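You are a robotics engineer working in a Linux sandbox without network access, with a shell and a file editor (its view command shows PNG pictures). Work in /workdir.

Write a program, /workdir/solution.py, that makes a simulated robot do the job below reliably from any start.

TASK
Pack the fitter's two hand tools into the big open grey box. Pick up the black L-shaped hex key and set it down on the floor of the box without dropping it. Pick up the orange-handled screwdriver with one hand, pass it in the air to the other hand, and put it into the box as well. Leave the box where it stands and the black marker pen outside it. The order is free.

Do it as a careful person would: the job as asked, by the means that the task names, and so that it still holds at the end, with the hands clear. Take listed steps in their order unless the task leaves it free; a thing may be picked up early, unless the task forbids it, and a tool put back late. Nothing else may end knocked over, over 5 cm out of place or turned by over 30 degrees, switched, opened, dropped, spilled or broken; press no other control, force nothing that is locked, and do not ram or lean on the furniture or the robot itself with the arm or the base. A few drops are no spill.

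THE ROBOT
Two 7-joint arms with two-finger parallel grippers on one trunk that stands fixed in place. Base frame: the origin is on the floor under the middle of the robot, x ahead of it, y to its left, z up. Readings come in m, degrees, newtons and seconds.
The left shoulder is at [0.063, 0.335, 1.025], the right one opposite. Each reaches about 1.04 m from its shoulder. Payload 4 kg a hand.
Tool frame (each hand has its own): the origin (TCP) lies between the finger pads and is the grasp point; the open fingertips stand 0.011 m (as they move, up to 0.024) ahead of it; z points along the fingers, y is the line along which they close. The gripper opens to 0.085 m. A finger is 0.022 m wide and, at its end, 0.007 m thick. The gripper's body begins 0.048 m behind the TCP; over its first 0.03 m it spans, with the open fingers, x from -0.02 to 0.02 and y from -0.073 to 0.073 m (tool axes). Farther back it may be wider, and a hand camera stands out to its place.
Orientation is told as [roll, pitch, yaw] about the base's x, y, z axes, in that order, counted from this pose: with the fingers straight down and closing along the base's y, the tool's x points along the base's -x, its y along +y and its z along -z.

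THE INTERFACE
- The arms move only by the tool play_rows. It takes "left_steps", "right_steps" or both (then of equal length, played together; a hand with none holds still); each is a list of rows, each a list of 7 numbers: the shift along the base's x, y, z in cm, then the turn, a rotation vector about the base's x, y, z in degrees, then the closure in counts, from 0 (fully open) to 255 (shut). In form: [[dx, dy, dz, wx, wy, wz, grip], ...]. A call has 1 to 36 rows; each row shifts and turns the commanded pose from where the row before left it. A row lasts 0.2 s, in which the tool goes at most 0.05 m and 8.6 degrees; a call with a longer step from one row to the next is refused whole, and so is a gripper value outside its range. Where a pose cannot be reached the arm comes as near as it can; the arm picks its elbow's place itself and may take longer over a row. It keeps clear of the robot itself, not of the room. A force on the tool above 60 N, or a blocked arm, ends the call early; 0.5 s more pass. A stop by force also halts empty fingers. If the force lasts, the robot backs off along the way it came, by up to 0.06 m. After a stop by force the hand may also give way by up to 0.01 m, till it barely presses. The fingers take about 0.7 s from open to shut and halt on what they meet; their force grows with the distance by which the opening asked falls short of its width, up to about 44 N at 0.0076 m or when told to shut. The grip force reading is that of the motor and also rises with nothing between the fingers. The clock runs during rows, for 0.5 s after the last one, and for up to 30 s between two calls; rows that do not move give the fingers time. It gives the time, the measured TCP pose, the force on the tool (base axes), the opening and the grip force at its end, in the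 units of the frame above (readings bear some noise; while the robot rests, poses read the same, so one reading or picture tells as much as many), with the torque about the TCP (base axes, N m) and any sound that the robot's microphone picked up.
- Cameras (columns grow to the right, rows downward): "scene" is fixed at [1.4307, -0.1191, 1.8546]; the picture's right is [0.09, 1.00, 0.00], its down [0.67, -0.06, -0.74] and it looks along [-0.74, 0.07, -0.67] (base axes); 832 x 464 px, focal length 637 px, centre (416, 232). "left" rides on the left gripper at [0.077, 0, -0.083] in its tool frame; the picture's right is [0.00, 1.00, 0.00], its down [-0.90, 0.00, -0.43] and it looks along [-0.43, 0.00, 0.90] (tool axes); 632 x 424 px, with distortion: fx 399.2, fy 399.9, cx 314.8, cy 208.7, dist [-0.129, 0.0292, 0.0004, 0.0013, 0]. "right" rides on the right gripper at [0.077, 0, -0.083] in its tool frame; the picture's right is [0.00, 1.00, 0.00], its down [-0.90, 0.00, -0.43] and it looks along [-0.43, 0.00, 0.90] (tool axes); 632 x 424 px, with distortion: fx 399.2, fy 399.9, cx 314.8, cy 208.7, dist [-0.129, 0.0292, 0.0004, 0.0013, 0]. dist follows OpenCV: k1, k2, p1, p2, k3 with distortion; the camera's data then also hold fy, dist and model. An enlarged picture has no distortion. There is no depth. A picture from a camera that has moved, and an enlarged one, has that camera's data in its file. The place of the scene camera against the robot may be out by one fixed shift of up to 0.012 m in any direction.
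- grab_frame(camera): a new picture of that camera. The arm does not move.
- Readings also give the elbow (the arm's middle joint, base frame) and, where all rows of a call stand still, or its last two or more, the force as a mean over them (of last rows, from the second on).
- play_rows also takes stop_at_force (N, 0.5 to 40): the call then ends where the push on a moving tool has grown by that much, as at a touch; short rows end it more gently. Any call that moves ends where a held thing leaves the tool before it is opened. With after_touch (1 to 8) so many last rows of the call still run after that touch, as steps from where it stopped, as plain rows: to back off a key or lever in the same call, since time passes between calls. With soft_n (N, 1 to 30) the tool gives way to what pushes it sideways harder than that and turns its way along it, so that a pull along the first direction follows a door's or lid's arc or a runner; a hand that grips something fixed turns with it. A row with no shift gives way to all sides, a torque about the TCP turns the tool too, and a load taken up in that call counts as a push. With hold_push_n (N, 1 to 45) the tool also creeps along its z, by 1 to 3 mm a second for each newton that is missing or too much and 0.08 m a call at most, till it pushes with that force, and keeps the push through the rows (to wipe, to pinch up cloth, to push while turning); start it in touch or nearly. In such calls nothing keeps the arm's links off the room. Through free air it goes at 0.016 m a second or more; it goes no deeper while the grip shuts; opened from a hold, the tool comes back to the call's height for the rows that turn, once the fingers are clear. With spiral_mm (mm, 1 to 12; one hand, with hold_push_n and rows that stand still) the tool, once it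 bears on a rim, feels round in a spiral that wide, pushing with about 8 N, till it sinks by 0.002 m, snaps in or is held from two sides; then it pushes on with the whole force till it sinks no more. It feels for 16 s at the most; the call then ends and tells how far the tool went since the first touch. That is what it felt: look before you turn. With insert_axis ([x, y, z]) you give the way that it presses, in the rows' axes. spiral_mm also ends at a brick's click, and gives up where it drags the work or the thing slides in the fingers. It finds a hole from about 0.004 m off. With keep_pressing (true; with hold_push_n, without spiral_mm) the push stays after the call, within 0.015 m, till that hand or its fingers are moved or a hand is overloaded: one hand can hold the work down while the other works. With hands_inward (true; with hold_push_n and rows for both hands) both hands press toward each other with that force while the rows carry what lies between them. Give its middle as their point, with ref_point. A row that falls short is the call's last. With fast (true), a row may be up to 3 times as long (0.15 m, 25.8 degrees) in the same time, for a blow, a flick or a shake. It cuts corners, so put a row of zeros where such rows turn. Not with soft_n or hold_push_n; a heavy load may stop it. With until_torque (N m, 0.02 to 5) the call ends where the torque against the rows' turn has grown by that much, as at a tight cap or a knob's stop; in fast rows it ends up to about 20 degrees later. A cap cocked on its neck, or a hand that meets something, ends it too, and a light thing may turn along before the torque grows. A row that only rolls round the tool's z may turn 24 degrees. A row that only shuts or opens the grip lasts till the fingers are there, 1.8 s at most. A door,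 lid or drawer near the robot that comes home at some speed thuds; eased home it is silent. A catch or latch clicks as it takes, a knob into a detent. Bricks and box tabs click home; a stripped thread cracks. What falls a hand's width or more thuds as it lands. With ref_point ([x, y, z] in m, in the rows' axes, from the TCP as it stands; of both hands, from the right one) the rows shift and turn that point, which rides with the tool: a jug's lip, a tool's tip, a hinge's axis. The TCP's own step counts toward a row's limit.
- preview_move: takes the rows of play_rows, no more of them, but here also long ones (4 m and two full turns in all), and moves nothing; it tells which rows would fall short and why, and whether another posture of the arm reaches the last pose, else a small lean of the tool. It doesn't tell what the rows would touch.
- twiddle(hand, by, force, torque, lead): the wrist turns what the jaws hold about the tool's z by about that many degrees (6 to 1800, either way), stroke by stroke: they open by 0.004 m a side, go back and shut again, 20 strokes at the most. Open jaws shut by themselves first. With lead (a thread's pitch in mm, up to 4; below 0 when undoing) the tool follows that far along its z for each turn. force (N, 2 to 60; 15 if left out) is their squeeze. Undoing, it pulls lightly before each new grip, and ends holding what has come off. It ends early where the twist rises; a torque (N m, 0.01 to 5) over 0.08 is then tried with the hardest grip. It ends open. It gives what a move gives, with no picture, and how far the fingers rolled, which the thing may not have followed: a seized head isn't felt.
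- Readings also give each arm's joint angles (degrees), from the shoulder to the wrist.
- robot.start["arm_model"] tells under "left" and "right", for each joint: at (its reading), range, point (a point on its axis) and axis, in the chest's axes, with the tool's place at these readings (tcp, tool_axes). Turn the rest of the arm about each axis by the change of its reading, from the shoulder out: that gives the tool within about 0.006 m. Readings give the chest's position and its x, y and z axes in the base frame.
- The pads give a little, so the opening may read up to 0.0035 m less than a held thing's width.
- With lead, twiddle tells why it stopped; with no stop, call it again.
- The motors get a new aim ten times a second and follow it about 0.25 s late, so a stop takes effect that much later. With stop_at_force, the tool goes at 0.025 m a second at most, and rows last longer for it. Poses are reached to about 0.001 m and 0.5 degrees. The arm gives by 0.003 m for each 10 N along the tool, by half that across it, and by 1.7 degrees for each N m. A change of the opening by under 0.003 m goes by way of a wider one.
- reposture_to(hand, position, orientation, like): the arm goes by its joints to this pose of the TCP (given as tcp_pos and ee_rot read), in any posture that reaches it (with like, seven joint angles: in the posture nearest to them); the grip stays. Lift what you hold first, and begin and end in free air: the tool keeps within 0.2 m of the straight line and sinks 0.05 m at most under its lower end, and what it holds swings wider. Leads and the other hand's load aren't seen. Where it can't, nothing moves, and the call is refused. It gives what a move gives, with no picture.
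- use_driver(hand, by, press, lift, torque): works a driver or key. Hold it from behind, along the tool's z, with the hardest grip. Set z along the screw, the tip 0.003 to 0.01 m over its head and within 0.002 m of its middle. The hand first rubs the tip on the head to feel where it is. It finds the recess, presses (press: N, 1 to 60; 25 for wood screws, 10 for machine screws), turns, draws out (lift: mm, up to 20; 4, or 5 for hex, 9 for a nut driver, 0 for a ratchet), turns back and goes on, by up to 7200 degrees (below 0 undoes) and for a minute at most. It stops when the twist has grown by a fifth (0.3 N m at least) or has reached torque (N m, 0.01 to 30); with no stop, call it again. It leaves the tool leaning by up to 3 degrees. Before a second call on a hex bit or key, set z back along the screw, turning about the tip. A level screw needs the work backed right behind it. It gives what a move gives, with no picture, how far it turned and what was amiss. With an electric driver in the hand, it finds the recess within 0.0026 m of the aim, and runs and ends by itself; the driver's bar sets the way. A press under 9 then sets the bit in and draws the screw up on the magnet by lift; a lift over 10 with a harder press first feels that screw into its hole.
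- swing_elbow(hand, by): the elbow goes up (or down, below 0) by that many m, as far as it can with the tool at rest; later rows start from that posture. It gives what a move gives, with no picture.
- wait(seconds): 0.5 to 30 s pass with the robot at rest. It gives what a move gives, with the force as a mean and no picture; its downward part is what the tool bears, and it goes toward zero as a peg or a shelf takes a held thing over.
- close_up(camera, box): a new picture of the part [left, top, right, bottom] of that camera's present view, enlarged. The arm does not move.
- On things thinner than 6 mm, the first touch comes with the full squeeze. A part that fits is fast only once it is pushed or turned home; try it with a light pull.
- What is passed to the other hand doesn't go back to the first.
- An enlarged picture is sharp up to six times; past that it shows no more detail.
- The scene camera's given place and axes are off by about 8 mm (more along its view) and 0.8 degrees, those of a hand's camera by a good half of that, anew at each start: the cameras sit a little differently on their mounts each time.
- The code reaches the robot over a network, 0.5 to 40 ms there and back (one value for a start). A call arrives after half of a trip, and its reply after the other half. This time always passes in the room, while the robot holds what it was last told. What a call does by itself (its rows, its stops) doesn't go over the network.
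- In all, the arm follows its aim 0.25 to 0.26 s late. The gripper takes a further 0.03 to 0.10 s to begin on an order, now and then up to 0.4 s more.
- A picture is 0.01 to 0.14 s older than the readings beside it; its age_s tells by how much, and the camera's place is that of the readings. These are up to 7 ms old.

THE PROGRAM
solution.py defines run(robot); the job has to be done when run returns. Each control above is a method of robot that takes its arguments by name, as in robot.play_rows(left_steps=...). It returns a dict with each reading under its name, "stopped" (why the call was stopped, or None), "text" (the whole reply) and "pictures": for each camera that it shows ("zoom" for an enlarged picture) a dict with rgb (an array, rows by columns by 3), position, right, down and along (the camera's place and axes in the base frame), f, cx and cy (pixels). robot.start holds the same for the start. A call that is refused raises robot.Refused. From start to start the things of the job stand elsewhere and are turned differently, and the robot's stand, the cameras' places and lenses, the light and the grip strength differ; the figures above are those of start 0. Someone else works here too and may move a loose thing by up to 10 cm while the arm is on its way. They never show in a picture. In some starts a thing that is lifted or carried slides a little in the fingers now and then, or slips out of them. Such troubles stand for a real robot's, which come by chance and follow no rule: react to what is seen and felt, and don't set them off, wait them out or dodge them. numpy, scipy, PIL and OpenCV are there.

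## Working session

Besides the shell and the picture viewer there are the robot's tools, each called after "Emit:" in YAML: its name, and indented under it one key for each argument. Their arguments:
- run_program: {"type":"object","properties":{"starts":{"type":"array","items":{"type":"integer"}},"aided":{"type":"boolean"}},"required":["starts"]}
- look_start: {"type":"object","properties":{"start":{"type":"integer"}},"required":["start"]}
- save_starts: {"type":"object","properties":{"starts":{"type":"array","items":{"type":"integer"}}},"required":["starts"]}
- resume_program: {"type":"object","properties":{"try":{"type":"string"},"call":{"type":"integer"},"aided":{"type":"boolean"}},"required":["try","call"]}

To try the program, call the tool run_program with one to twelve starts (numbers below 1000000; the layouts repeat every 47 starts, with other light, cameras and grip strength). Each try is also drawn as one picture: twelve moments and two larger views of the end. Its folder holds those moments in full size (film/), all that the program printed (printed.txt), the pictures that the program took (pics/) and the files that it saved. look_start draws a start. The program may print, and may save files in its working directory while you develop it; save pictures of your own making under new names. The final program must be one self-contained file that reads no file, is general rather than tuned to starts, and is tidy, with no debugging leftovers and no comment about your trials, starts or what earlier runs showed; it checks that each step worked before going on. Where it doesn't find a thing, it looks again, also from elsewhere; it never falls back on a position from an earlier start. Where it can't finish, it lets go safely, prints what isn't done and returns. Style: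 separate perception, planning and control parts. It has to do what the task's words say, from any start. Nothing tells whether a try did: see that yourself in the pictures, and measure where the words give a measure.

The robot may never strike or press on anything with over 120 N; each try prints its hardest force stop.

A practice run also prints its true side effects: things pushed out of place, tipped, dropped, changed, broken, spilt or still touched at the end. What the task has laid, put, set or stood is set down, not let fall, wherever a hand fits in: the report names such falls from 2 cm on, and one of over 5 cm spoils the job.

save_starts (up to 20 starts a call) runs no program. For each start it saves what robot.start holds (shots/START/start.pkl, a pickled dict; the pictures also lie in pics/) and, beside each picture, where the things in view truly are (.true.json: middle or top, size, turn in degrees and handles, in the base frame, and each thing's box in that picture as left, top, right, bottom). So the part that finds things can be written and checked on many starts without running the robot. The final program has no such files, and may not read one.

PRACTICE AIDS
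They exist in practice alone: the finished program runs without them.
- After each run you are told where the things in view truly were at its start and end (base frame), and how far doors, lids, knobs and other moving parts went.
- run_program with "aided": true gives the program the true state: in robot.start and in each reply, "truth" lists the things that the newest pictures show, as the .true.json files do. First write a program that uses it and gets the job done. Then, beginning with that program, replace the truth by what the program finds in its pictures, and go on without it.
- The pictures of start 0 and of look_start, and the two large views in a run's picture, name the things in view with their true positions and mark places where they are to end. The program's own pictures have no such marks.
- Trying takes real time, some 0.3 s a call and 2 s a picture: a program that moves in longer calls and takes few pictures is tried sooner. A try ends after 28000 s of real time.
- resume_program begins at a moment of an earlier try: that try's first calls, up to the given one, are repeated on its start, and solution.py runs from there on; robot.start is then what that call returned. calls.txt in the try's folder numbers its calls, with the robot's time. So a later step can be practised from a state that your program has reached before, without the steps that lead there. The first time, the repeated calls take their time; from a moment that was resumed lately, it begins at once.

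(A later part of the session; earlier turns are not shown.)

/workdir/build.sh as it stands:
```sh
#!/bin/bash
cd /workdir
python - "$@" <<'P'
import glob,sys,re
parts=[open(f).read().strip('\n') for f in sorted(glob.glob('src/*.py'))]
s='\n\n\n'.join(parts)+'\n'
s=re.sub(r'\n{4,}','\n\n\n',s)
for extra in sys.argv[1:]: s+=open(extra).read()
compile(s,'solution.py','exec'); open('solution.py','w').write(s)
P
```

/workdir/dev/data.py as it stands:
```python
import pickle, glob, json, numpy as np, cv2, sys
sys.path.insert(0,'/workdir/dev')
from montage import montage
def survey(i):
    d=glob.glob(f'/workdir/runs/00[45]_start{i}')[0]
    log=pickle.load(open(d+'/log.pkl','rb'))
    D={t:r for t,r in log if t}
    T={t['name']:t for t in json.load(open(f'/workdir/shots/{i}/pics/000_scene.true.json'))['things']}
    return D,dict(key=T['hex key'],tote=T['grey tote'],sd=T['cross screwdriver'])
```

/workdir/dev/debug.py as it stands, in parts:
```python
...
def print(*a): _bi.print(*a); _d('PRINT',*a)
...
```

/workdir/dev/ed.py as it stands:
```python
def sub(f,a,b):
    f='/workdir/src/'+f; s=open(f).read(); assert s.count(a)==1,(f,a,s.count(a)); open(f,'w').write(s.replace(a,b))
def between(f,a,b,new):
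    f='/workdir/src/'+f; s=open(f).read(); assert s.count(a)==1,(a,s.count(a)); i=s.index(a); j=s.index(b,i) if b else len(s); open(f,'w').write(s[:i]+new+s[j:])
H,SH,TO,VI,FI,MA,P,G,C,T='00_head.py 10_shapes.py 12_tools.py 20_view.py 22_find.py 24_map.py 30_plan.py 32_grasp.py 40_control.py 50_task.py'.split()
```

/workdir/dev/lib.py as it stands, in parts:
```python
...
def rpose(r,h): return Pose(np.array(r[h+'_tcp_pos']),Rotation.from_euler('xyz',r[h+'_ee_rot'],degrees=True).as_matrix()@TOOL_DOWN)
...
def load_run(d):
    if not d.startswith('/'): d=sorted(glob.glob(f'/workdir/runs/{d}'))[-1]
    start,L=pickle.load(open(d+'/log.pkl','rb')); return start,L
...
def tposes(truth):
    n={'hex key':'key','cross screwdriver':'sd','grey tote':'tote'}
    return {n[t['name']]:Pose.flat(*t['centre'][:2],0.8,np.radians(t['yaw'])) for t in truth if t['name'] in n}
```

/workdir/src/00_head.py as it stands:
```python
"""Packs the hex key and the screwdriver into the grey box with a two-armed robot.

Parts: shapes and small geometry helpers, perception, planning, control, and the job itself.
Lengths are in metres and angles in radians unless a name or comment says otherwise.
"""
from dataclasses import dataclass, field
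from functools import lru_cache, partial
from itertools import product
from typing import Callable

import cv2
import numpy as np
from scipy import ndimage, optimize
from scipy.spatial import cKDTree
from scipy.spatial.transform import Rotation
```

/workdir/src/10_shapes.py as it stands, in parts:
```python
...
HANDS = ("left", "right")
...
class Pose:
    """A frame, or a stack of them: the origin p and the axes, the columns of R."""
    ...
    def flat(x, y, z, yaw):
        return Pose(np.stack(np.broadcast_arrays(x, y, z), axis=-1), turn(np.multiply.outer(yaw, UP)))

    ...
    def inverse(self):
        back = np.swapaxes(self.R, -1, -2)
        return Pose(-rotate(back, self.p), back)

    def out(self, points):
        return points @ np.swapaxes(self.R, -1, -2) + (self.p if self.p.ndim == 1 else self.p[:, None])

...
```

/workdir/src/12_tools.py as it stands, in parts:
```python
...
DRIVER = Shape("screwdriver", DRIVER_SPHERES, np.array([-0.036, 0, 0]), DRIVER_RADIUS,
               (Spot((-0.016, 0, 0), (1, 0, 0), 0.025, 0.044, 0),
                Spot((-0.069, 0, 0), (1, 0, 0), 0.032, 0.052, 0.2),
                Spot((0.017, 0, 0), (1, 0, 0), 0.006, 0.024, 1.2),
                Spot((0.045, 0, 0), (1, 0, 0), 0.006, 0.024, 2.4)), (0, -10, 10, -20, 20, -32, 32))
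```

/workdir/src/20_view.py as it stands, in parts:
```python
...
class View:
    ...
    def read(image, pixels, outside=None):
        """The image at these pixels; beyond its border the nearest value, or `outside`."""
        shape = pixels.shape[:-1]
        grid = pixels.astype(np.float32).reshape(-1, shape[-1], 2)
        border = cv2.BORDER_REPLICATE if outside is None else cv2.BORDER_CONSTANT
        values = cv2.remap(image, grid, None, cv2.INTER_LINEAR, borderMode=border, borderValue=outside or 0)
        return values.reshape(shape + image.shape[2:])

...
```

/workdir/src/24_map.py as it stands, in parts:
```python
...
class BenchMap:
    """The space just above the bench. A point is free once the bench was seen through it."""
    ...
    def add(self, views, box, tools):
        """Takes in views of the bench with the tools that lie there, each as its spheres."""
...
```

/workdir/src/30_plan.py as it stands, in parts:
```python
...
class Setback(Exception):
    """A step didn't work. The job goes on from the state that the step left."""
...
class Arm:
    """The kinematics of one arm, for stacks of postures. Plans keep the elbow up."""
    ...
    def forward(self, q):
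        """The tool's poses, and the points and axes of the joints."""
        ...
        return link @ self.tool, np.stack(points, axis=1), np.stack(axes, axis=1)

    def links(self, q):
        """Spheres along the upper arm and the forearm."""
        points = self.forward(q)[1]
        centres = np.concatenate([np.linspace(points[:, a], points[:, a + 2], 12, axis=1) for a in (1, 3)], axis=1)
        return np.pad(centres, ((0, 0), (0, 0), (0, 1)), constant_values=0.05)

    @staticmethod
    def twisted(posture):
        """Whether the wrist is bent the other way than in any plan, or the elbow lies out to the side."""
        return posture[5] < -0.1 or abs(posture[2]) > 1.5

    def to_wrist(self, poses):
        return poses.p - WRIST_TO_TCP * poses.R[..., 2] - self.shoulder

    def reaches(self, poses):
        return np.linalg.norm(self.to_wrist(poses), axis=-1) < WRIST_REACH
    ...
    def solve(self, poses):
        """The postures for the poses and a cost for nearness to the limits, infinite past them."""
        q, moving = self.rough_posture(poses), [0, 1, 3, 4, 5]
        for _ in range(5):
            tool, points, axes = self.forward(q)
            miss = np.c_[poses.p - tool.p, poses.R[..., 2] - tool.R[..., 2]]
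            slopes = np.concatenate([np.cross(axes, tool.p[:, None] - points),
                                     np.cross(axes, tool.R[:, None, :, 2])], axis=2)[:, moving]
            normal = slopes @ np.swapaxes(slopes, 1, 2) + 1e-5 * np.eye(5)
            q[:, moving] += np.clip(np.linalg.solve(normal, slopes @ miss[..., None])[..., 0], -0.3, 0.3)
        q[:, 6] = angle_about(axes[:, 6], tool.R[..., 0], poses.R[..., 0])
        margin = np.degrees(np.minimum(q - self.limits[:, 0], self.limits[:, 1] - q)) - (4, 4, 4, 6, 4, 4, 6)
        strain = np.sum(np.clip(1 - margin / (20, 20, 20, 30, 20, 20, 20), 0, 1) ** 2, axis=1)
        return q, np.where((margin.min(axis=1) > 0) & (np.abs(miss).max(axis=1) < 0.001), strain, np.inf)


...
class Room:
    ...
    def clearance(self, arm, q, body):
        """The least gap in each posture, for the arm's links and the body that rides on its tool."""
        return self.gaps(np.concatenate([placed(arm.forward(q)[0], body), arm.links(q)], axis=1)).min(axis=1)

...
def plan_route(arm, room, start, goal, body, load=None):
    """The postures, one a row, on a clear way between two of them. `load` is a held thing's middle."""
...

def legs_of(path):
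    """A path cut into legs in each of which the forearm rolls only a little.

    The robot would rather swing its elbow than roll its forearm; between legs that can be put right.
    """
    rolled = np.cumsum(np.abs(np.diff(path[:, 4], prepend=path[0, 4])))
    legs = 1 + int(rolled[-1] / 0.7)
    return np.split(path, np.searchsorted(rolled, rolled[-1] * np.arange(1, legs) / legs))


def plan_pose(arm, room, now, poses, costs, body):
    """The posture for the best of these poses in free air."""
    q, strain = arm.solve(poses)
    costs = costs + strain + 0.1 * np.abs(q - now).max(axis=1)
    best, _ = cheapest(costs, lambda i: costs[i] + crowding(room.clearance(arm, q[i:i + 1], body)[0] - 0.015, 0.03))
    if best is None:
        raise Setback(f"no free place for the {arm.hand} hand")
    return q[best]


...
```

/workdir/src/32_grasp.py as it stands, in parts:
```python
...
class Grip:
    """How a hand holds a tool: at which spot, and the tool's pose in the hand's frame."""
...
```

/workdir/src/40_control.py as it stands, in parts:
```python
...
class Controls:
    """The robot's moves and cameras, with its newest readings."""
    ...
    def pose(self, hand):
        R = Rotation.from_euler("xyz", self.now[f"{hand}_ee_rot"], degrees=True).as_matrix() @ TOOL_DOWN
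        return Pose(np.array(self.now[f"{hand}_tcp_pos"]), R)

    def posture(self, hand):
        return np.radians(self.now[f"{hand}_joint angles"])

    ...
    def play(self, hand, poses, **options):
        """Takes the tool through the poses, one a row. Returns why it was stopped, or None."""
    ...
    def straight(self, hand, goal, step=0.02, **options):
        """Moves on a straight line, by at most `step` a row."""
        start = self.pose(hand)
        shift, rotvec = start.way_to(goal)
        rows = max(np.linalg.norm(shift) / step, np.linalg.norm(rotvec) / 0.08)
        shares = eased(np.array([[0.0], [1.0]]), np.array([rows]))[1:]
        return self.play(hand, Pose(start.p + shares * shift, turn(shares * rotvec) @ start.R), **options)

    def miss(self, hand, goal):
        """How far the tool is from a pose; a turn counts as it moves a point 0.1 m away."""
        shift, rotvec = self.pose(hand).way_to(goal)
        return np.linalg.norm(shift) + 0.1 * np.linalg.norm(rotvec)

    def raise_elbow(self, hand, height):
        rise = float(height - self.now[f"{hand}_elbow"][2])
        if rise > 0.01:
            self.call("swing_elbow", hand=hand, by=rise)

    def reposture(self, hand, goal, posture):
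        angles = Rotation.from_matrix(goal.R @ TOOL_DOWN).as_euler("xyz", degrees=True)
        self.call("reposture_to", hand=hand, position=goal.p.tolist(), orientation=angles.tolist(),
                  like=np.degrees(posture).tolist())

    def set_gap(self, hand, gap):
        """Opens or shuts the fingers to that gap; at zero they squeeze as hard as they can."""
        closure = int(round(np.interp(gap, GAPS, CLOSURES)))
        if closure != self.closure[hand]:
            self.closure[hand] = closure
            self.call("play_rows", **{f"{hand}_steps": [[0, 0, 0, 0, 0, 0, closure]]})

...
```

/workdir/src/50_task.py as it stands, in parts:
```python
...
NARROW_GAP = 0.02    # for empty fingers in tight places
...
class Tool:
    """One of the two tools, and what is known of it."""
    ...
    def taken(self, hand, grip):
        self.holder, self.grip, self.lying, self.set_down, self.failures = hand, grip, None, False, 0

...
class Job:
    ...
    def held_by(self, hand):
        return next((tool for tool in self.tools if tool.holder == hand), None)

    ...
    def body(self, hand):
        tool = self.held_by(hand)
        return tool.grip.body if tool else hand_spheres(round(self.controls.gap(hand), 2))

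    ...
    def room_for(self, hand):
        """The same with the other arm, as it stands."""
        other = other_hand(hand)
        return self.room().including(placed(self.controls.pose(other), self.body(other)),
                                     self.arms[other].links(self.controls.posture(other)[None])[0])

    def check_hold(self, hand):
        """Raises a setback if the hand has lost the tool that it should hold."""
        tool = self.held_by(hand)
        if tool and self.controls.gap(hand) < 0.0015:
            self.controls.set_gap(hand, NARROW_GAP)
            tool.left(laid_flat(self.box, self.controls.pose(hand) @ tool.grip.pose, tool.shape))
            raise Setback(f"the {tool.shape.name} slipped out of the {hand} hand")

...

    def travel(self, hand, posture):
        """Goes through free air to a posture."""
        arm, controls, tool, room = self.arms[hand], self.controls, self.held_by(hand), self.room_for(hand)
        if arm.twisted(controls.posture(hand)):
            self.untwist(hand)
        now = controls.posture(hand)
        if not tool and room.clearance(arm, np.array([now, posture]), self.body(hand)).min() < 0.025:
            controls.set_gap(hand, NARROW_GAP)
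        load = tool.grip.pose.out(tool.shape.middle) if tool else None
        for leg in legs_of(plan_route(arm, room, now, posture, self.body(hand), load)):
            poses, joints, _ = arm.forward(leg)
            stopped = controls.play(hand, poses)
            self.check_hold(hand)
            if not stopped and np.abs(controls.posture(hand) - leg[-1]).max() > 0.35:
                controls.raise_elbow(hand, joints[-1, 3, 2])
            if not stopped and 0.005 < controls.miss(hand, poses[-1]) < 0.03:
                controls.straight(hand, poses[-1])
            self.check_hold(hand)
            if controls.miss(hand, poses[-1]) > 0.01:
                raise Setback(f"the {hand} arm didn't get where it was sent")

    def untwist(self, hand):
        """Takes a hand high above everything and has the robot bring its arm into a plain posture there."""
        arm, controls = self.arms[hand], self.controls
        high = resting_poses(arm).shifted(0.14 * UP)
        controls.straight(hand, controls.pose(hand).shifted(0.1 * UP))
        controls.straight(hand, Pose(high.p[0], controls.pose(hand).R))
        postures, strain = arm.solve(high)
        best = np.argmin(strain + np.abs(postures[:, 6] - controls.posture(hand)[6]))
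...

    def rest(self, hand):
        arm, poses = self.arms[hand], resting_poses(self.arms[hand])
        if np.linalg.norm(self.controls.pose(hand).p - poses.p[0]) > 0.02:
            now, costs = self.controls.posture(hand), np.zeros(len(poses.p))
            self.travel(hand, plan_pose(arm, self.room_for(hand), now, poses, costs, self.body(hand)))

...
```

Emit:
resume_program:
  try: "012_start19"
  call: 67

```text
start 19: the program ran to its end; ended at 173 s after 16 calls; force stops 0; side effects: screwdriver is still touched; picture: runs/016_start19/film.png
truly, at the start (base frame, m): hex key middle [0.597, 0.011, 0.802], turned -29.0 degrees; grey tote middle [0.7, 0.231, 0.89], turned 0.0 degrees; cross screwdriver middle [0.519, -0.292, 0.815], turned -155.0 degrees
truly, at the end (base frame, m): hex key middle [0.68, 0.244, 0.806], turned -60.0 degrees; grey tote middle [0.7, 0.231, 0.89], turned 0.0 degrees; cross screwdriver middle [0.745, 0.13, 1.077], turned -34.0 degrees; amber charger hood middle [0.718, -0.177, 0.873], turned to -0.0 degrees (shut 0.0, open 80.0); red tester probe middle [0.722, -0.52, 0.856], slid to 0.0 (shut 0.0, open 0.013)
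truly, parts that move: amber charger hood turns from 0 (shut) to 80 (open) degrees: -0 at the start, -0 to -0 on the way, -0 at the end; red tester probe slides from 0 (shut) to 13 (open) mm: 0 at the start, 0 to 0 on the way, 0 at the end
(0, 0, 0.14) [-25.  16.   0.  47.   0. 117.  25.]  it found no way there; nothing moved 0.5
(0, 0, 0.14) [-25.  16.   0.  47.   0. 117. -65.]  it found no way there; nothing moved 0.6
(0, 0, 0.14) [ -25.   16.    0.   47.    0.  117. -155.]  it found no way there; nothing moved 0.5
(0, 0, 0.14) [-25.  16.   0.  47.   0. 117. 115.]  it found no way there; nothing moved 0.8
(0.1, -0.3, 0.12) [ 16.  29.   0.  30.   0. 120. -16.]  it found no way there; nothing moved 0.6
(0.1, -0.3, 0.12) [  16.   29.    0.   30.    0.  120. -106.]  it found no way there; nothing moved 0.6
(0.1, -0.3, 0.12) [ 16.  29.   0.  30.   0. 120. 164.]  it found no way there; nothing moved 0.6
(0.1, -0.3, 0.12) [ 16.  29.   0.  30.   0. 120.  74.]  it found no way there; nothing moved 0.5
(0, 0, 0) [-25.  12.   0.  80.   0.  89. 145.]  it found no way there; nothing moved 0.4
(0, 0, 0) [-25.  12.   0.  80.   0.  89.  55.]  it found no way there; nothing moved 0.4
(0, 0, 0) [-25.  12.   0.  80.   0.  89. -35.]  it found no way there; nothing moved 0.6
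(0, 0, 0) [ -25.   12.    0.   80.    0.   89. -125.]  it found no way there; nothing moved 0.3
(0.1, -0.4, 0.05) [ 26.  31.   0.  42.   0. 107. 154.]  it found no way there; nothing moved 0.5
(0.1, -0.4, 0.05) [ 26.  31.   0.  42.   0. 107.  64.]  it found no way there; nothing moved 0.5
(0.1, -0.4, 0.05) [ 26.  31.   0.  42.   0. 107. -26.]  it found no way there; nothing moved 0.6
(0.1, -0.4, 0.05) [  26.   31.    0.   42.    0.  107. -116.]  it found no way there; nothing moved 0.5
```

```bash
cd /workdir; python - <<'E'
exec(open('/workdir/dev/ed.py').read())
between(T,'    def travel(self','    def rest(self','''    def travel(self, hand, posture):
        """Goes through free air to a posture; where the arm strays from the plan, it plans anew."""
        arm, controls, tool, room = self.arms[hand], self.controls, self.held_by(hand), self.room_for(hand)
        if not tool and room.clearance(arm, np.array([controls.posture(hand), posture]), self.body(hand)).min() < 0.025:
            controls.set_gap(hand, NARROW_GAP)
        load = tool.grip.pose.out(tool.shape.middle) if tool else None
        for _ in range(6):
            *legs, last = legs_of(plan_route(arm, room, controls.posture(hand), posture, self.body(hand), load))
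            if all(self.follow(hand, leg, 0.6) for leg in legs) and self.follow(hand, last, 1.2):
                return
        raise Setback(f"the {hand} arm didn't get where it was sent")

    def follow(self, hand, leg, leeway):
        """Plays a leg of a route. Returns whether the hand got to its end, with no joint further off than that."""
        controls = self.controls
        poses, joints, _ = self.arms[hand].forward(leg)
        stopped = controls.play(hand, poses)
        self.check_hold(hand)
        if stopped:
            raise Setback(f"the {hand} arm was stopped on its way")
        if np.abs(controls.posture(hand) - leg[-1]).max() > 0.35:
            controls.raise_elbow(hand, joints[-1, 3, 2])
        if 0.005 < controls.miss(hand, poses[-1]) < 0.03:
            controls.straight(hand, poses[-1])
        self.check_hold(hand)
        return controls.miss(hand, poses[-1]) < 0.01 and np.abs(controls.posture(hand) - leg[-1]).max() < leeway

''')
between(P,'    @staticmethod\n    def twisted','    def to_wrist','')
between(C,'    def reposture(','    def set_gap','')
between(P,'def legs_of','def plan_pose','''def legs_of(path):
    """A path cut into legs in each of which the arm's links roll only a little.

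    The robot would rather swing its elbow than roll its forearm; between legs that can be put right.
    """
    rolled = np.cumsum(np.max(np.abs(np.diff(path, axis=0, prepend=path[:1]))[:, [2, 4]] * (0.6, 1), axis=1))
    count = 1 + int(rolled[-1] / 0.7)
    return [leg for leg in np.split(path, np.searchsorted(rolled, rolled[-1] * np.arange(1, count) / count)) if len(leg)]


''')
E
cat > dev/ex_untwist.py <<'E'

def run(robot):
    job=Job.__new__(Job); c=job.controls=Controls.__new__(Controls); c.robot=robot; c.now=dict(robot.start); c.closure={'left':255,'right':0}
    job.arms={h:Arm(robot.start,h) for h in HANDS}; t=Tool(DRIVER,find_driver); job.tools=[t]
    t.taken('left',Grip(DRIVER,DRIVER.spots[1],Pose(np.array([.069,0,.008]),np.diag([1.,-1,-1]))))
    job.bench=BenchMap(); job.box=Pose.flat(.7,.231,.8,0.)
    job.travel('left',np.radians([7,49,0,33,6,90,54]))
E
./build.sh dev/debug.py dev/ex_untwist.py
```

```text
(no output)
```

Emit:
resume_program:
  try: "012_start19"
  call: 67

```text
start 19: the program ran to its end; ended at 183 s after 3 calls; force stops 0; side effects: screwdriver is still touched; picture: runs/017_start19/film.png
truly, at the start (base frame, m): hex key middle [0.597, 0.011, 0.802], turned -29.0 degrees; grey tote middle [0.7, 0.231, 0.89], turned 0.0 degrees; cross screwdriver middle [0.519, -0.292, 0.815], turned -155.0 degrees
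truly, at the end (base frame, m): hex key middle [0.68, 0.244, 0.806], turned -60.0 degrees; grey tote middle [0.7, 0.231, 0.89], turned 0.0 degrees; cross screwdriver middle [0.769, 0.219, 1.031], turned -58.0 degrees; red tester probe middle [0.722, -0.52, 0.856], slid to 0.0 (shut 0.0, open 0.013)
truly, parts that move: amber charger hood turns from 0 (shut) to 80 (open) degrees: -0 at the start, -0 to -0 on the way, -0 at the end; red tester probe slides from 0 (shut) to 13 (open) mm: 0 at the start, 0 to 0 on the way, 0 at the end
```

Emit:
resume_program:
  try: "012_start19"
  call: 63

```text
start 19: the program ran to its end; ended at 193 s after 14 calls; force stops 0; side effects: screwdriver is still touched; picture: runs/018_start19/film.png
truly, at the start (base frame, m): hex key middle [0.597, 0.011, 0.802], turned -29.0 degrees; grey tote middle [0.7, 0.231, 0.89], turned 0.0 degrees; cross screwdriver middle [0.519, -0.292, 0.815], turned -155.0 degrees
truly, at the end (base frame, m): hex key middle [0.68, 0.244, 0.806], turned -60.0 degrees; grey tote middle [0.7, 0.231, 0.89], turned 0.0 degrees; cross screwdriver middle [0.768, 0.22, 1.034], turned -57.0 degrees; red tester probe middle [0.722, -0.52, 0.856], slid to 0.0 (shut 0.0, open 0.013)
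truly, parts that move: red tester probe slides from 0 (shut) to 13 (open) mm: 0 at the start, 0 to 0 on the way, 0 at the end; amber charger hood turns from 0 (shut) to 80 (open) degrees: -0 at the start, -0 to -0 on the way, -0 at the end; red charger probe slides from 0 (shut) to 13 (open) mm: 0 at the start, 0 to 0 on the way, 0 at the end; orange charge button slides from 0 (shut) to 3 (open) mm: -0 at the start, -0 to -0 on the way, -0 at the end; black charge dial turns from 0 (shut) to 90 (open) degrees: 0 at the start, 0 to 0 on the way, 0 at the end; green test button slides from 0 (shut) to 3 (open) mm: -0 at the start, -0 to -0 on the way, -0 at the end; top left drawer slides from 0 (shut) to 380 (open) mm: 0 at the start, 0 to 0 on the way, 0 at the end; middle left drawer slides from 0 (shut) to 380 (open) mm: 0 at the start, 0 to 0 on the way, 0 at the end
```

```bash
cd /workdir; cut -c1-230 runs/017_start19/dbg.txt;  cut -c1-230 runs/018_start19/dbg.txt
```

```text
 #1 t176.4 play l n13 f p[0.9654 0.1576 1.264 ] gap 0.0292 F[0.0, 0.1, 0.0] q[ -2  66 -93  40 -45 -51 140] 
 #2 t179.9 play l n8 f p[ 0.9185 -0.0196  1.2797] gap 0.0292 F[0.3, -0.5, 0.0] q[  5  54 -31  37 -46  20 107] 
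 #3 t183.5 play l n15 f p[0.7297 0.2784 1.0392] gap 0.0292 F[-0.7, -0.5, -1.8] q[11 49 13 34 -5 90 58] 
 #1 t163.8 play l n7 f p[ 0.5653 -0.2808  1.0406] gap 0.0292 F[-0.2, 0.8, 1.8] q[  11   55  -58   81 -100   -5 -111] 
 #2 t165.5 swin l n0 f p[ 0.5639 -0.2811  1.0383] gap 0.0292 F[0.2, -0.5, 0.2] q[  12   54  -54   82 -115   -2  -98]  left hand out of reach, approached as far as the arm can: row 1
 #3 t167.2 play l n4 f p[ 0.568  -0.2883  1.077 ] gap 0.0292 F[-0.5, -0.6, -1.2] q[  11   54  -61   78 -117   -8  -92] 
 #4 t169.1 swin l n0 f p[ 0.5679 -0.2883  1.0775] gap 0.0292 F[-0.2, -0.4, -0.8] q[  13   51  -55   78 -141   -5  -71]  left hand out of reach, approached as far as the arm can: row 1
 #5 t170.6 play l n3 f p[ 0.5936 -0.2974  1.0775] gap 0.0292 F[-0.4, 0.0, -0.9] q[  19   49  -42   78 -143    4  -75] 
 #6 t172.5 swin l n0 f p[ 0.5939 -0.2976  1.0773] gap 0.0292 F[0.6, -0.8, -0.8] q[  23   46  -34   78 -119    8 -105] 
 #7 t175.6 play l n11 f p[ 0.5929 -0.2388  1.107 ] gap 0.0292 F[0.6, -0.7, -1.0] q[   4   71  -98   67 -111  -43   -1] 
 #8 t178.6 swin l n0 f p[ 0.5924 -0.2393  1.1072] gap 0.0292 F[-0.4, 0.0, -1.7] q[   6   53  -62   67 -169  -28   32]  left hand out of reach, approached as far as the arm can: row 1
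 #9 t181.1 play l n9 f p[ 0.7849 -0.1633  1.1734] gap 0.0292 F[0.4, -0.6, -1.3] q[   6   52  -52   61 -135   -6   35] 
 #10 t183.2 play l n7 f p[ 0.831  -0.1288  1.2735] gap 0.0292 F[-0.5, 0.4, -1.1] q[  0  59 -64  54 -98   5  55] 
 #11 t184.9 swin l n0 f p[ 0.8309 -0.1292  1.2737] gap 0.0292 F[-0.5, 0.9, -1.3] q[   8   51  -36   54 -104   18   38] 
 #12 t187.5 play l n7 f p[ 0.7871 -0.1265  1.2481] gap 0.0292 F[1.5, 0.3, -1.0] q[  8  50 -23  48 -72  41  46] 
 #13 t189.6 play l n7 f p[ 0.7617 -0.0165  1.0999] gap 0.0292 F[0.3, 0.3, 0.2] q[  9  50  -6  40 -40  66  50] 
 #14 t192.8 play l n10 f p[0.7289 0.279  1.0421] gap 0.0292 F[0.4, 0.4, -0.7] q[12 49 17 34 -7 90 59] 
```

```bash
cd /workdir; python - <<'E'
exec(open('/workdir/dev/ed.py').read())
sub(P,'''        return q, np.where((margin''','''        strain += 2 * np.maximum(np.abs(q[:, 4]) - 1, 0) ** 2 + 4 * np.maximum(0.5 - q[:, 5], 0) ** 2  # the wrist may flip
        return q, np.where((margin''')
E
./build.sh dev/debug.py
```

```text
(no output)
```

Emit:
run_program:
  starts: [19,10,17,58,62,61,63,55,48,49]
  aided: true

```text
start 19: the program ran to its end; ended at 207 s after 78 calls; force stops 0; side effects: none; picture: runs/019_start19/film.png
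truly, at the start (base frame, m): hex key middle [0.597, 0.011, 0.802], turned -29.0 degrees; grey tote middle [0.7, 0.231, 0.89], turned 0.0 degrees; cross screwdriver middle [0.519, -0.292, 0.815], turned -155.0 degrees
truly, at the end (base frame, m): hex key middle [0.679, 0.245, 0.806], turned -60.0 degrees; grey tote middle [0.7, 0.231, 0.89], turned 0.0 degrees; cross screwdriver middle [0.774, 0.225, 0.817], turned -56.0 degrees; red tester probe middle [0.722, -0.52, 0.856], slid to 0.0 (shut 0.0, open 0.013)
truly, parts that move: red tester probe slides from 0 (shut) to 13 (open) mm: 0 at the start, 0 to 0 on the way, 0 at the end; amber charger hood turns from 0 (shut) to 80 (open) degrees: -0 at the start, -0 to -0 on the way, -0 at the end; red charger probe slides from 0 (shut) to 13 (open) mm: 0 at the start, 0 to 0 on the way, 0 at the end; orange charge button slides from 0 (shut) to 3 (open) mm: -0 at the start, -0 to -0 on the way, -0 at the end; black charge dial turns from 0 (shut) to 90 (open) degrees: 0 at the start, 0 to 0 on the way, 0 at the end; green test button slides from 0 (shut) to 3 (open) mm: -0 at the start, -0 to -0 on the way, -0 at the end; tester contact pin slides from 0 (shut) to 4 (open) mm: -0 at the start, -0 to -0 on the way, -0 at the end; charger contact pin slides from 0 (shut) to 4 (open) mm: -0 at the start, -0 to -0 on the way, -0 at the end
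The hex key is packed.
The screwdriver is packed.

start 10: the program ran to its end; ended at 228 s after 78 calls; force stops 0; side effects: none; picture: runs/019_start10/film.png
truly, at the start (base frame, m): hex key middle [0.52, -0.138, 0.802], turned -3.0 degrees; grey tote middle [0.785, 0.13, 0.89], turned 74.0 degrees; cross screwdriver middle [0.491, -0.406, 0.815], turned -45.0 degrees
truly, at the end (base frame, m): hex key middle [0.791, 0.15, 0.806], turned -61.0 degrees; grey tote middle [0.785, 0.13, 0.89], turned 74.0 degrees; cross screwdriver middle [0.829, 0.176, 0.817], turned -55.0 degrees; red tester probe middle [0.722, -0.57, 0.856], slid to 0.0 (shut 0.0, open 0.013); orange charge button middle [0.72, -0.348, 0.845], slid to -0.0 (shut 0.0, open 0.003)
truly, parts that move: red tester probe slides from 0 (shut) to 13 (open) mm: 0 at the start, 0 to 0 on the way, 0 at the end; orange charge button slides from 0 (shut) to 3 (open) mm: -0 at the start, -0 to -0 on the way, -0 at the end; amber charger hood turns from 0 (shut) to 80 (open) degrees: -0 at the start, -0 to -0 on the way, -0 at the end; red charger probe slides from 0 (shut) to 13 (open) mm: 0 at the start, 0 to 0 on the way, 0 at the end; black charge dial turns from 0 (shut) to 90 (open) degrees: 0 at the start, 0 to 0 on the way, 0 at the end; green test button slides from 0 (shut) to 3 (open) mm: -0 at the start, -0 to -0 on the way, -0 at the end; tester contact pin slides from 0 (shut) to 4 (open) mm: -0 at the start, -0 to -0 on the way, -0 at the end; charger contact pin slides from 0 (shut) to 4 (open) mm: -0 at the start, -0 to -0 on the way, -0 at the end
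The hex key is packed.
The screwdriver is packed.

start 17: the program ran to its end; ended at 240 s after 82 calls; force stops 0; side effects: none; picture: runs/019_start17/film.png
truly, at the start (base frame, m): hex key middle [0.699, 0.014, 0.802], turned 135.0 degrees; grey tote middle [0.854, 0.275, 0.89], turned -8.0 degrees; cross screwdriver middle [0.573, -0.175, 0.815], turned 160.0 degrees
truly, at the end (base frame, m): hex key middle [0.822, 0.279, 0.806], turned -135.0 degrees; grey tote middle [0.854, 0.275, 0.89], turned -8.0 degrees; cross screwdriver middle [0.936, 0.259, 0.816], turned 40.0 degrees; red tester probe middle [0.772, -0.47, 0.856], slid to 0.0 (shut 0.0, open 0.013)
truly, parts that move: red tester probe slides from 0 (shut) to 13 (open) mm: 0 at the start, 0 to 0 on the way, 0 at the end; amber charger hood turns from 0 (shut) to 80 (open) degrees: -0 at the start, -0 to -0 on the way, -0 at the end; red charger probe slides from 0 (shut) to 13 (open) mm: 0 at the start, 0 to 0 on the way, 0 at the end; orange charge button slides from 0 (shut) to 3 (open) mm: -0 at the start, -0 to -0 on the way, -0 at the end; green test button slides from 0 (shut) to 3 (open) mm: -0 at the start, -0 to -0 on the way, -0 at the end; black charge dial turns from 0 (shut) to 90 (open) degrees: 0 at the start, 0 to 0 on the way, 0 at the end; tester contact pin slides from 0 (shut) to 4 (open) mm: -0 at the start, -0 to -0 on the way, -0 at the end; charger contact pin slides from 0 (shut) to 4 (open) mm: -0 at the start, -0 to -0 on the way, -0 at the end
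The hex key is packed.
The screwdriver is packed.

start 58: the program ran to its end; ended at 268 s after 90 calls; force stops 0; side effects: none; picture: runs/019_start58/film.png
truly, at the start (base frame, m): hex key middle [0.601, -0.203, 0.802], turned 171.0 degrees; grey tote middle [0.915, 0.204, 0.89], turned -33.0 degrees; cross screwdriver middle [0.683, -0.39, 0.815], turned 115.0 degrees
truly, at the end (base frame, m): hex key middle [0.886, 0.221, 0.806], turned -165.0 degrees; grey tote middle [0.915, 0.204, 0.89], turned -33.0 degrees; cross screwdriver middle [0.971, 0.189, 0.816], turned 13.0 degrees
truly, parts that move: amber charger hood turns from 0 (shut) to 80 (open) degrees: -0 at the start, -0 to -0 on the way, -0 at the end; red tester probe slides from 0 (shut) to 13 (open) mm: 0 at the start, 0 to 0 on the way, 0 at the end; orange charge button slides from 0 (shut) to 3 (open) mm: -0 at the start, -0 to -0 on the way, -0 at the end; red charger probe slides from 0 (shut) to 13 (open) mm: 0 at the start, 0 to 0 on the way, 0 at the end; black charge dial turns from 0 (shut) to 90 (open) degrees: 0 at the start, 0 to 0 on the way, 0 at the end; tester contact pin slides from 0 (shut) to 4 (open) mm: -0 at the start, -0 to -0 on the way, -0 at the end; green test button slides from 0 (shut) to 3 (open) mm: -0 at the start, -0 to -0 on the way, -0 at the end; charger contact pin slides from 0 (shut) to 4 (open) mm: -0 at the start, -0 to -0 on the way, -0 at the end
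Setback: the screwdriver isn't between the fingers.
Setback: the screwdriver lies elsewhere than it seemed to.
The hex key is packed.
The screwdriver is packed.

start 62: the program ran to its end; ended at 224 s after 81 calls; force stops 0; side effects: none; picture: runs/019_start62/film.png
truly, at the start (base frame, m): hex key middle [0.679, -0.319, 0.802], turned -61.0 degrees; grey tote middle [0.968, 0.081, 0.89], turned 5.0 degrees; cross screwdriver middle [0.578, -0.282, 0.815], turned -97.0 degrees
truly, at the end (base frame, m): hex key middle [0.962, 0.127, 0.806], turned -30.0 degrees; grey tote middle [0.968, 0.081, 0.89], turned 5.0 degrees; cross screwdriver middle [0.992, 0.046, 0.817], turned -12.0 degrees
truly, parts that move: amber charger hood turns from 0 (shut) to 80 (open) degrees: -0 at the start, -0 to -0 on the way, -0 at the end; red charger probe slides from 0 (shut) to 13 (open) mm: 0 at the start, 0 to 0 on the way, 0 at the end; orange charge button slides from 0 (shut) to 3 (open) mm: -0 at the start, -0 to -0 on the way, -0 at the end; black charge dial turns from 0 (shut) to 90 (open) degrees: 0 at the start, 0 to 0 on the way, 0 at the end; tester contact pin slides from 0 (shut) to 4 (open) mm: -0 at the start, -0 to -0 on the way, -0 at the end; red tester probe slides from 0 (shut) to 13 (open) mm: 0 at the start, 0 to 0 on the way, 0 at the end; charger contact pin slides from 0 (shut) to 4 (open) mm: -0 at the start, -0 to -0 on the way, -0 at the end; green test button slides from 0 (shut) to 3 (open) mm: -0 at the start, -0 to -0 on the way, -0 at the end
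The hex key is packed.
The screwdriver is packed.

start 61: the program ran to its end; ended at 294 s after 93 calls; force stops 0; side effects: none; picture: runs/019_start61/film.png
truly, at the start (base frame, m): hex key middle [0.465, -0.067, 0.802], turned 156.0 degrees; grey tote middle [0.939, 0.25, 0.89], turned 89.0 degrees; cross screwdriver middle [0.572, -0.363, 0.815], turned -131.0 degrees
truly, at the end (base frame, m): hex key middle [0.939, 0.284, 0.806], turned 104.0 degrees; grey tote middle [0.939, 0.25, 0.89], turned 89.0 degrees; cross screwdriver middle [0.984, 0.284, 0.815], turned -87.0 degrees; red tester probe middle [0.722, -0.47, 0.856], slid to 0.0 (shut 0.0, open 0.013); tester contact pin middle [0.722, -0.362, 0.854], slid to -0.0 (shut 0.0, open 0.004)
truly, parts that move: red tester probe slides from 0 (shut) to 13 (open) mm: 0 at the start, 0 to 0 on the way, 0 at the end; amber charger hood turns from 0 (shut) to 80 (open) degrees: -0 at the start, -0 to -0 on the way, -0 at the end; red charger probe slides from 0 (shut) to 13 (open) mm: 0 at the start, 0 to 0 on the way, 0 at the end; orange charge button slides from 0 (shut) to 3 (open) mm: -0 at the start, -0 to -0 on the way, -0 at the end; green test button slides from 0 (shut) to 3 (open) mm: -0 at the start, -0 to -0 on the way, -0 at the end; black charge dial turns from 0 (shut) to 90 (open) degrees: 0 at the start, 0 to 0 on the way, 0 at the end; tester contact pin slides from 0 (shut) to 4 (open) mm: -0 at the start, -0 to -0 on the way, -0 at the end; charger contact pin slides from 0 (shut) to 4 (open) mm: -0 at the start, -0 to -0 on the way, -0 at the end
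Setback: the hex key isn't between the fingers.
Setback: the hex key lies elsewhere than it seemed to.
The hex key is packed.
The screwdriver is packed.

start 63: the program ran to its end; ended at 255 s after 98 calls; force stops 0; side effects: none; picture: runs/019_start63/film.png
truly, at the start (base frame, m): hex key middle [0.696, -0.261, 0.802], turned 68.0 degrees; grey tote middle [0.766, 0.085, 0.89], turned 90.0 degrees; cross screwdriver middle [0.498, -0.308, 0.815], turned -84.0 degrees
truly, at the end (base frame, m): hex key middle [0.78, 0.065, 0.806], turned 30.0 degrees; grey tote middle [0.766, 0.085, 0.89], turned 90.0 degrees; cross screwdriver middle [0.738, 0.099, 0.817], turned -100.0 degrees; red tester probe middle [0.772, -0.57, 0.856], slid to 0.0 (shut 0.0, open 0.013)
truly, parts that move: amber charger hood turns from 0 (shut) to 80 (open) degrees: -0 at the start, -0 to -0 on the way, -0 at the end; red charger probe slides from 0 (shut) to 13 (open) mm: 0 at the start, 0 to 0 on the way, 0 at the end; tester contact pin slides from 0 (shut) to 4 (open) mm: -0 at the start, -0 to -0 on the way, -0 at the end; orange charge button slides from 0 (shut) to 3 (open) mm: -0 at the start, -0 to -0 on the way, -0 at the end; black charge dial turns from 0 (shut) to 90 (open) degrees: 0 at the start, 0 to 0 on the way, 0 at the end; red tester probe slides from 0 (shut) to 13 (open) mm: 0 at the start, 0 to 0 on the way, 0 at the end; charger contact pin slides from 0 (shut) to 4 (open) mm: -0 at the start, -0 to -0 on the way, -0 at the end; green test button slides from 0 (shut) to 3 (open) mm: -0 at the start, -0 to -0 on the way, -0 at the end
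The hex key is packed.
The screwdriver is packed.

start 55: the program ran to its end; ended at 221 s after 78 calls; force stops 0; side effects: none; picture: runs/019_start55/film.png
truly, at the start (base frame, m): hex key middle [0.691, -0.079, 0.802], turned 24.0 degrees; grey tote middle [0.901, 0.159, 0.89], turned 168.0 degrees; cross screwdriver middle [0.593, -0.235, 0.815], turned 92.0 degrees
truly, at the end (base frame, m): hex key middle [0.872, 0.178, 0.806], turned -15.0 degrees; grey tote middle [0.901, 0.159, 0.89], turned 168.0 degrees; cross screwdriver middle [0.907, 0.117, 0.816], turned 12.0 degrees
truly, parts that move: orange charge button slides from 0 (shut) to 3 (open) mm: -0 at the start, -0 to -0 on the way, -0 at the end; red charger probe slides from 0 (shut) to 13 (open) mm: 0 at the start, 0 to 0 on the way, 0 at the end; amber charger hood turns from 0 (shut) to 80 (open) degrees: -0 at the start, -0 to -0 on the way, -0 at the end; red tester probe slides from 0 (shut) to 13 (open) mm: 0 at the start, 0 to 0 on the way, 0 at the end; black charge dial turns from 0 (shut) to 90 (open) degrees: 0 at the start, 0 to 0 on the way, 0 at the end; green test button slides from 0 (shut) to 3 (open) mm: -0 at the start, -0 to -0 on the way, -0 at the end; tester contact pin slides from 0 (shut) to 4 (open) mm: -0 at the start, -0 to -0 on the way, -0 at the end; charger contact pin slides from 0 (shut) to 4 (open) mm: -0 at the start, -0 to -0 on the way, -0 at the end
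The hex key is packed.
The screwdriver is packed.

start 48: the program ran to its end; ended at 188 s after 73 calls; force stops 0; side effects: none; picture: runs/019_start48/film.png
truly, at the start (base frame, m): hex key middle [0.669, -0.284, 0.802], turned 16.0 degrees; grey tote middle [0.712, 0.133, 0.89], turned -85.0 degrees; cross screwdriver middle [0.498, -0.318, 0.815], turned -102.0 degrees
truly, at the end (base frame, m): hex key middle [0.681, 0.058, 0.806], turned 45.0 degrees; grey tote middle [0.712, 0.133, 0.89], turned -84.0 degrees; cross screwdriver middle [0.652, 0.117, 0.817], turned -102.0 degrees; red tester probe middle [0.772, -0.57, 0.856], slid to 0.0 (shut 0.0, open 0.013)
truly, parts that move: red charger probe slides from 0 (shut) to 13 (open) mm: 0 at the start, 0 to 0 on the way, 0 at the end; amber charger hood turns from 0 (shut) to 80 (open) degrees: -0 at the start, -0 to -0 on the way, -0 at the end; orange charge button slides from 0 (shut) to 3 (open) mm: -0 at the start, -0 to -0 on the way, -0 at the end; black charge dial turns from 0 (shut) to 90 (open) degrees: 0 at the start, 0 to 0 on the way, 0 at the end; tester contact pin slides from 0 (shut) to 4 (open) mm: -0 at the start, -0 to -0 on the way, -0 at the end; red tester probe slides from 0 (shut) to 13 (open) mm: 0 at the start, 0 to 0 on the way, 0 at the end; charger contact pin slides from 0 (shut) to 4 (open) mm: -0 at the start, -0 to -0 on the way, -0 at the end; green test button slides from 0 (shut) to 3 (open) mm: -0 at the start, -0 to -0 on the way, -0 at the end
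The hex key is packed.
The screwdriver is packed.

start 49: the program ran to its end; ended at 233 s after 76 calls; force stops 0; side effects: none; picture: runs/019_start49/film.png
truly, at the start (base frame, m): hex key middle [0.548, -0.167, 0.802], turned 75.0 degrees; grey tote middle [0.832, 0.169, 0.89], turned -12.0 degrees; cross screwdriver middle [0.632, -0.368, 0.815], turned -53.0 degrees
truly, at the end (base frame, m): hex key middle [0.815, 0.161, 0.806], turned 165.0 degrees; grey tote middle [0.832, 0.169, 0.89], turned -12.0 degrees; cross screwdriver middle [0.828, 0.224, 0.817], turned -10.0 degrees
truly, parts that move: amber charger hood turns from 0 (shut) to 80 (open) degrees: -0 at the start, -0 to -0 on the way, -0 at the end; red tester probe slides from 0 (shut) to 13 (open) mm: 0 at the start, 0 to 0 on the way, 0 at the end; orange charge button slides from 0 (shut) to 3 (open) mm: -0 at the start, -0 to -0 on the way, -0 at the end; red charger probe slides from 0 (shut) to 13 (open) mm: 0 at the start, 0 to 0 on the way, 0 at the end; black charge dial turns from 0 (shut) to 90 (open) degrees: 0 at the start, 0 to 0 on the way, 0 at the end; green test button slides from 0 (shut) to 3 (open) mm: -0 at the start, -0 to -0 on the way, -0 at the end; tester contact pin slides from 0 (shut) to 4 (open) mm: -0 at the start, -0 to -0 on the way, -0 at the end; charger contact pin slides from 0 (shut) to 4 (open) mm: -0 at the start, -0 to -0 on the way, -0 at the end
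The hex key is packed.
The screwdriver is packed.
```

```bash
cd /workdir; python dev/sum.py '019_*'; for d in runs/019_*; do echo $d $(grep "< plan_pass" $d/dbg.txt | grep -o "q\[[^]]*\]" | tr '\n' ' ') $(grep -c "out of reach" $d/dbg.txt); done | tr -s ' '
```

```text
019_start10: [l0.74/l24/0.036|r1.38/l12/0.036]; pick K; still 0.76/1.1; put l c0.22 l24; [l4.71/l24/-0.016|r2.29/l0/-0.016]; pick S; still 0.78/0.8; held 0.81/14.0/-3.8; put l c1.36 l16
019_start17: [l0.54/l12/0.036|r9.09/l24/0.036]; pick K; still 0.67/0.5; put l c0.41 l16; [l8.13/l12/-0.016|r2.52/l0/-0.016]; pick S; still 0.78/0.5; held 0.81/13.4/-3.2; put l c1.47 l23
019_start19: [l0.03/l0/0.036|r1.13/l12/0.036]; pick K; still 0.86/1.5; put l c0.03 l0; [l3.51/l16/-0.016|r1.66/l0/-0.016]; pick S; still 0.81/0.5; held 0.80/9.9/-1.7; put l c0.65 l10
019_start48: [r1.10/l12/0.036]; pick K; still 0.78/0.7; put r c0.68 l12; [l2.29/l16/-0.016|r0.50/l0/-0.016]; pick S; still 0.94/2.4; held 0.92/4.9/-1.4; put l c0.50 l0
019_start49: [l0.72/l24/0.036|r2.18/l34/0.036]; pick K; still 0.63/1.2; put l c0.19 l24; [l8.77/l24/-0.069|r2.56/l0/-0.016]; pick S; still 0.79/0.7; held 0.83/12.6/-3.0; put l c1.48 l16
019_start55: [l1.06/l24/0.036|r8.13/l12/0.036]; pick K; still 0.81/0.5; put l c0.43 l24; [l8.35/l16/-0.016|r3.56/l0/-0.016]; pick S; still 0.79/0.3; held 0.80/12.3/-1.8; put l c1.98 l23
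019_start58: [l1.02/l24/0.036|r8.00/l0/0.036]; pick K; still 0.64/0.3; put l c0.50 l24; [l11.21/l45/0.017|r4.44/l12/-0.016]; pick S; still 0.00/7.5; !screwdriver isn't between the fingers.; [l11.20/l44/0.017|r4.42/l12/-0.016]; pick S; !screwdriver lies elsewhere than it seemed to.; [l9.91/l44/-0.016|r4.37/l0/-0.016]; pick S; still 0.76/1.1; held 0.84/12.9/-3.7; put l c1.73 l26
019_start61: [l4.71/l12/0.036|r8.00/l0/0.036]; pick K; still 0.22/5.3; !hex key isn't between the fingers.; [l5.54/l0/0.036|r8.00/l0/0.036]; pick K; !hex key lies elsewhere than it seemed to.; [l4.83/l12/0.036|r8.00/l0/0.036]; pick K; still 0.67/1.2; put l c4.58 l30; [l11.08/l32/0.017|r7.76/l0/-0.016]; pick S; still 0.94/2.6; held 0.89/11.4/-3.5; put l c4.68 l35
019_start62: [l4.21/l34/0.052|r8.83/l24/0.052]; pick K; still 0.73/0.6; put l c2.49 l35; [l8.39/l16/-0.016|r8.00/l0/-0.016]; pick S; still 0.79/1.1; held 0.85/10.9/-2.7; put l c3.70 l39
019_start63: []; slide K; search K; [r1.15/l24/0.052]; pick K; still 0.81/0.2; put r c0.23 l24; [l3.86/l12/-0.016|r1.25/l0/-0.016]; pick S; still 0.94/2.7; held 0.90/8.9/-2.8; put l c0.86 l10
runs/019_start10 q[-25 48 0 63 -31 103 47] q[ 33 44 0 72 -53 47 164] 0
runs/019_start17 q[ -24 21 0 113 -62 50 -152] q[ 24 59 0 40 -47 83 18] 0
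runs/019_start19 q[-33 49 0 87 -50 92 54] q[ 38 51 0 41 -20 73 146] 0
runs/019_start48 q[ -28 43 0 74 -39 89 -142] q[ 31 54 0 50 -45 58 -12] 0
runs/019_start49 q[-17 61 0 36 -37 110 32] q[ 24 53 0 54 -49 59 162] 0
runs/019_start55 q[ -11 55 0 71 -64 83 -143] q[ 26 29 0 83 -23 48 -16] 0
runs/019_start58 q[-12 58 0 41 -38 105 30] q[ 15 65 0 30 -50 84 160] 0
runs/019_start61 q[ 4 29 0 100 -54 61 -153] q[ 4 35 0 89 -52 64 -157] 0
runs/019_start62 q[-13 50 0 60 -37 98 37] q[ 15 71 0 22 -54 95 158] 0
runs/019_start63 q[ -23 55 0 48 -33 108 -138] q[ 37 42 0 75 -47 32 157] 0
```

```bash
cd /workdir; cat > dev/t_slide.py <<'E'
exec(open('/workdir/dev/lib.py').read())
import sys
for d in [d for a in sys.argv[1:] for d in sorted(glob.glob('/workdir/runs/'+a))]:
    try: start,L=load_run(d)
    except Exception: continue
    out=[]; rel={}; last=None; totes=set(); fmax=0
    for n,(name,k,r,st) in enumerate(L):
        for t in r.get('truth') or []:
            if t['name']=='grey tote': totes.add((*t['centre'][:2],t['yaw']))
        for h in HANDS: fmax=max(fmax,np.linalg.norm(r[h+'_wrist_force']))
        if name!='grab_frame' or k['camera']=='scene': continue
        h=k['camera']; T=tposes(r['truth'] or [])
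        if st and st[-1]=='pick' and rpose(r,h).p[2]<.86:
            for nm in ('key','sd'):
                if nm in T and np.linalg.norm(T[nm].p[:2]-rpose(r,h).p[:2])<.07: rel[nm]=(rpose(r,h).inverse()@T[nm]); last=nm
        if st and st[-1]=='put_down':
            m=n
            while not (L[m][2][h+'_finger_gap']>L[m-1][2][h+'_finger_gap']+.008 and rpose(L[m][2],h).p[2]<.87): m-=1
            if last in T:
                now=rpose(L[m][2],h).inverse()@T[last]
                out.append(f"{last} x {1000*now.p[0]:.0f} y {1000*now.p[1]:.0f}"+(f" (pick {1000*rel[last].p[0]:.0f},{1000*rel[last].p[1]:.0f}) g{L[m-3][2][h+'_finger_gap']}" if last=='key' else ''))
    print(d.split('/')[-1],'; '.join(out),'| F %.0f'%fmax,totes if len(totes)>1 else '')
E
python dev/t_slide.py '01[0129]_*'
```

```text
010_start1  | F 3 
010_start14  | F 3 
010_start16  | F 6 
010_start3  | F 4 
011_start10 key x -18 y -15 (pick -17,-15) g0.0059; sd x 62 y -1 | F 4 
011_start2 key x -0 y 16 (pick 1,15) g0.0064; sd x 63 y -1 | F 4 
011_start4 key x -8 y -45 (pick -8,-44) g0.0051; sd x 70 y 9 | F 5 
011_start5 key x -15 y -14 (pick -14,-16) g0.0059; sd x 69 y 7 | F 3 
011_start6 key x -2 y 15 (pick 0,17) g0.0058; sd x 69 y -1 | F 4 
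011_start7 sd x -70 y 1 | F 5 
011_start8 key x 16 y 16 (pick 15,14) g0.0063; sd x 52 y 4 | F 6 
011_start9 key x -9 y -45 (pick -6,-44) g0.0061; sd x 63 y 7 | F 5 
012_start0 key x 2 y 16 (pick 3,16) g0.0055; sd x 70 y -2 | F 4 
012_start11 key x -4 y 15 (pick -3,14) g0.0059; sd x 51 y 2 | F 4 
012_start12 key x -8 y -44 (pick -6,-45) g0.0049; sd x 70 y -3 | F 4 
012_start13 key x -17 y -14 (pick -16,-15) g0.0059; sd x 53 y 6 | F 4 
012_start15 key x -20 y -18 (pick -18,-16) g0.0061; sd x 38 y 1 | F 3 
012_start17 key x 0 y 15 (pick 1,14) g0.0059; sd x 61 y -9 | F 4 
012_start18 key x -14 y -19 (pick -12,-15) g0.0054; sd x 61 y 3 | F 4 
012_start19 key x -7 y -16 (pick -7,-16) g0.0058; sd x 71 y -1 | F 4 
012_start7 key x -3 y -16 (pick -4,-15) g0.0059; sd x 70 y -1 | F 4 
019_start10 key x -18 y -15 (pick -16,-14) g0.0058; sd x 61 y -1 | F 5 
019_start17 key x -1 y 14 (pick 1,15) g0.006; sd x 60 y 1 | F 5 
019_start19 key x -7 y -15 (pick -8,-16) g0.0061; sd x 71 y -1 | F 3 
019_start48 key x -13 y -16 (pick -13,-16) g0.0059; sd x -70 y -0 | F 5 {(0.712, 0.133, -85.0), (0.712, 0.133, -84.0)}
019_start49 key x -1 y 15 (pick 0,15) g0.006; sd x 62 y -0 | F 4 
019_start55 key x -18 y -15 (pick -17,-16) g0.006; sd x 61 y -1 | F 4 
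019_start58 key x -3 y 15 (pick -2,16) g0.0061; sd x 50 y 5 | F 4 
019_start61 key x 1 y 19 (pick 1,14) g0.0055; sd x 69 y 6 | F 4 
019_start62 key x -7 y -13 (pick -2,-15) g0.006; sd x 41 y -6 | F 4 
019_start63 key x -1 y -15 (pick 0,-15) g0.006; sd x 69 y -0 | F 5 
```

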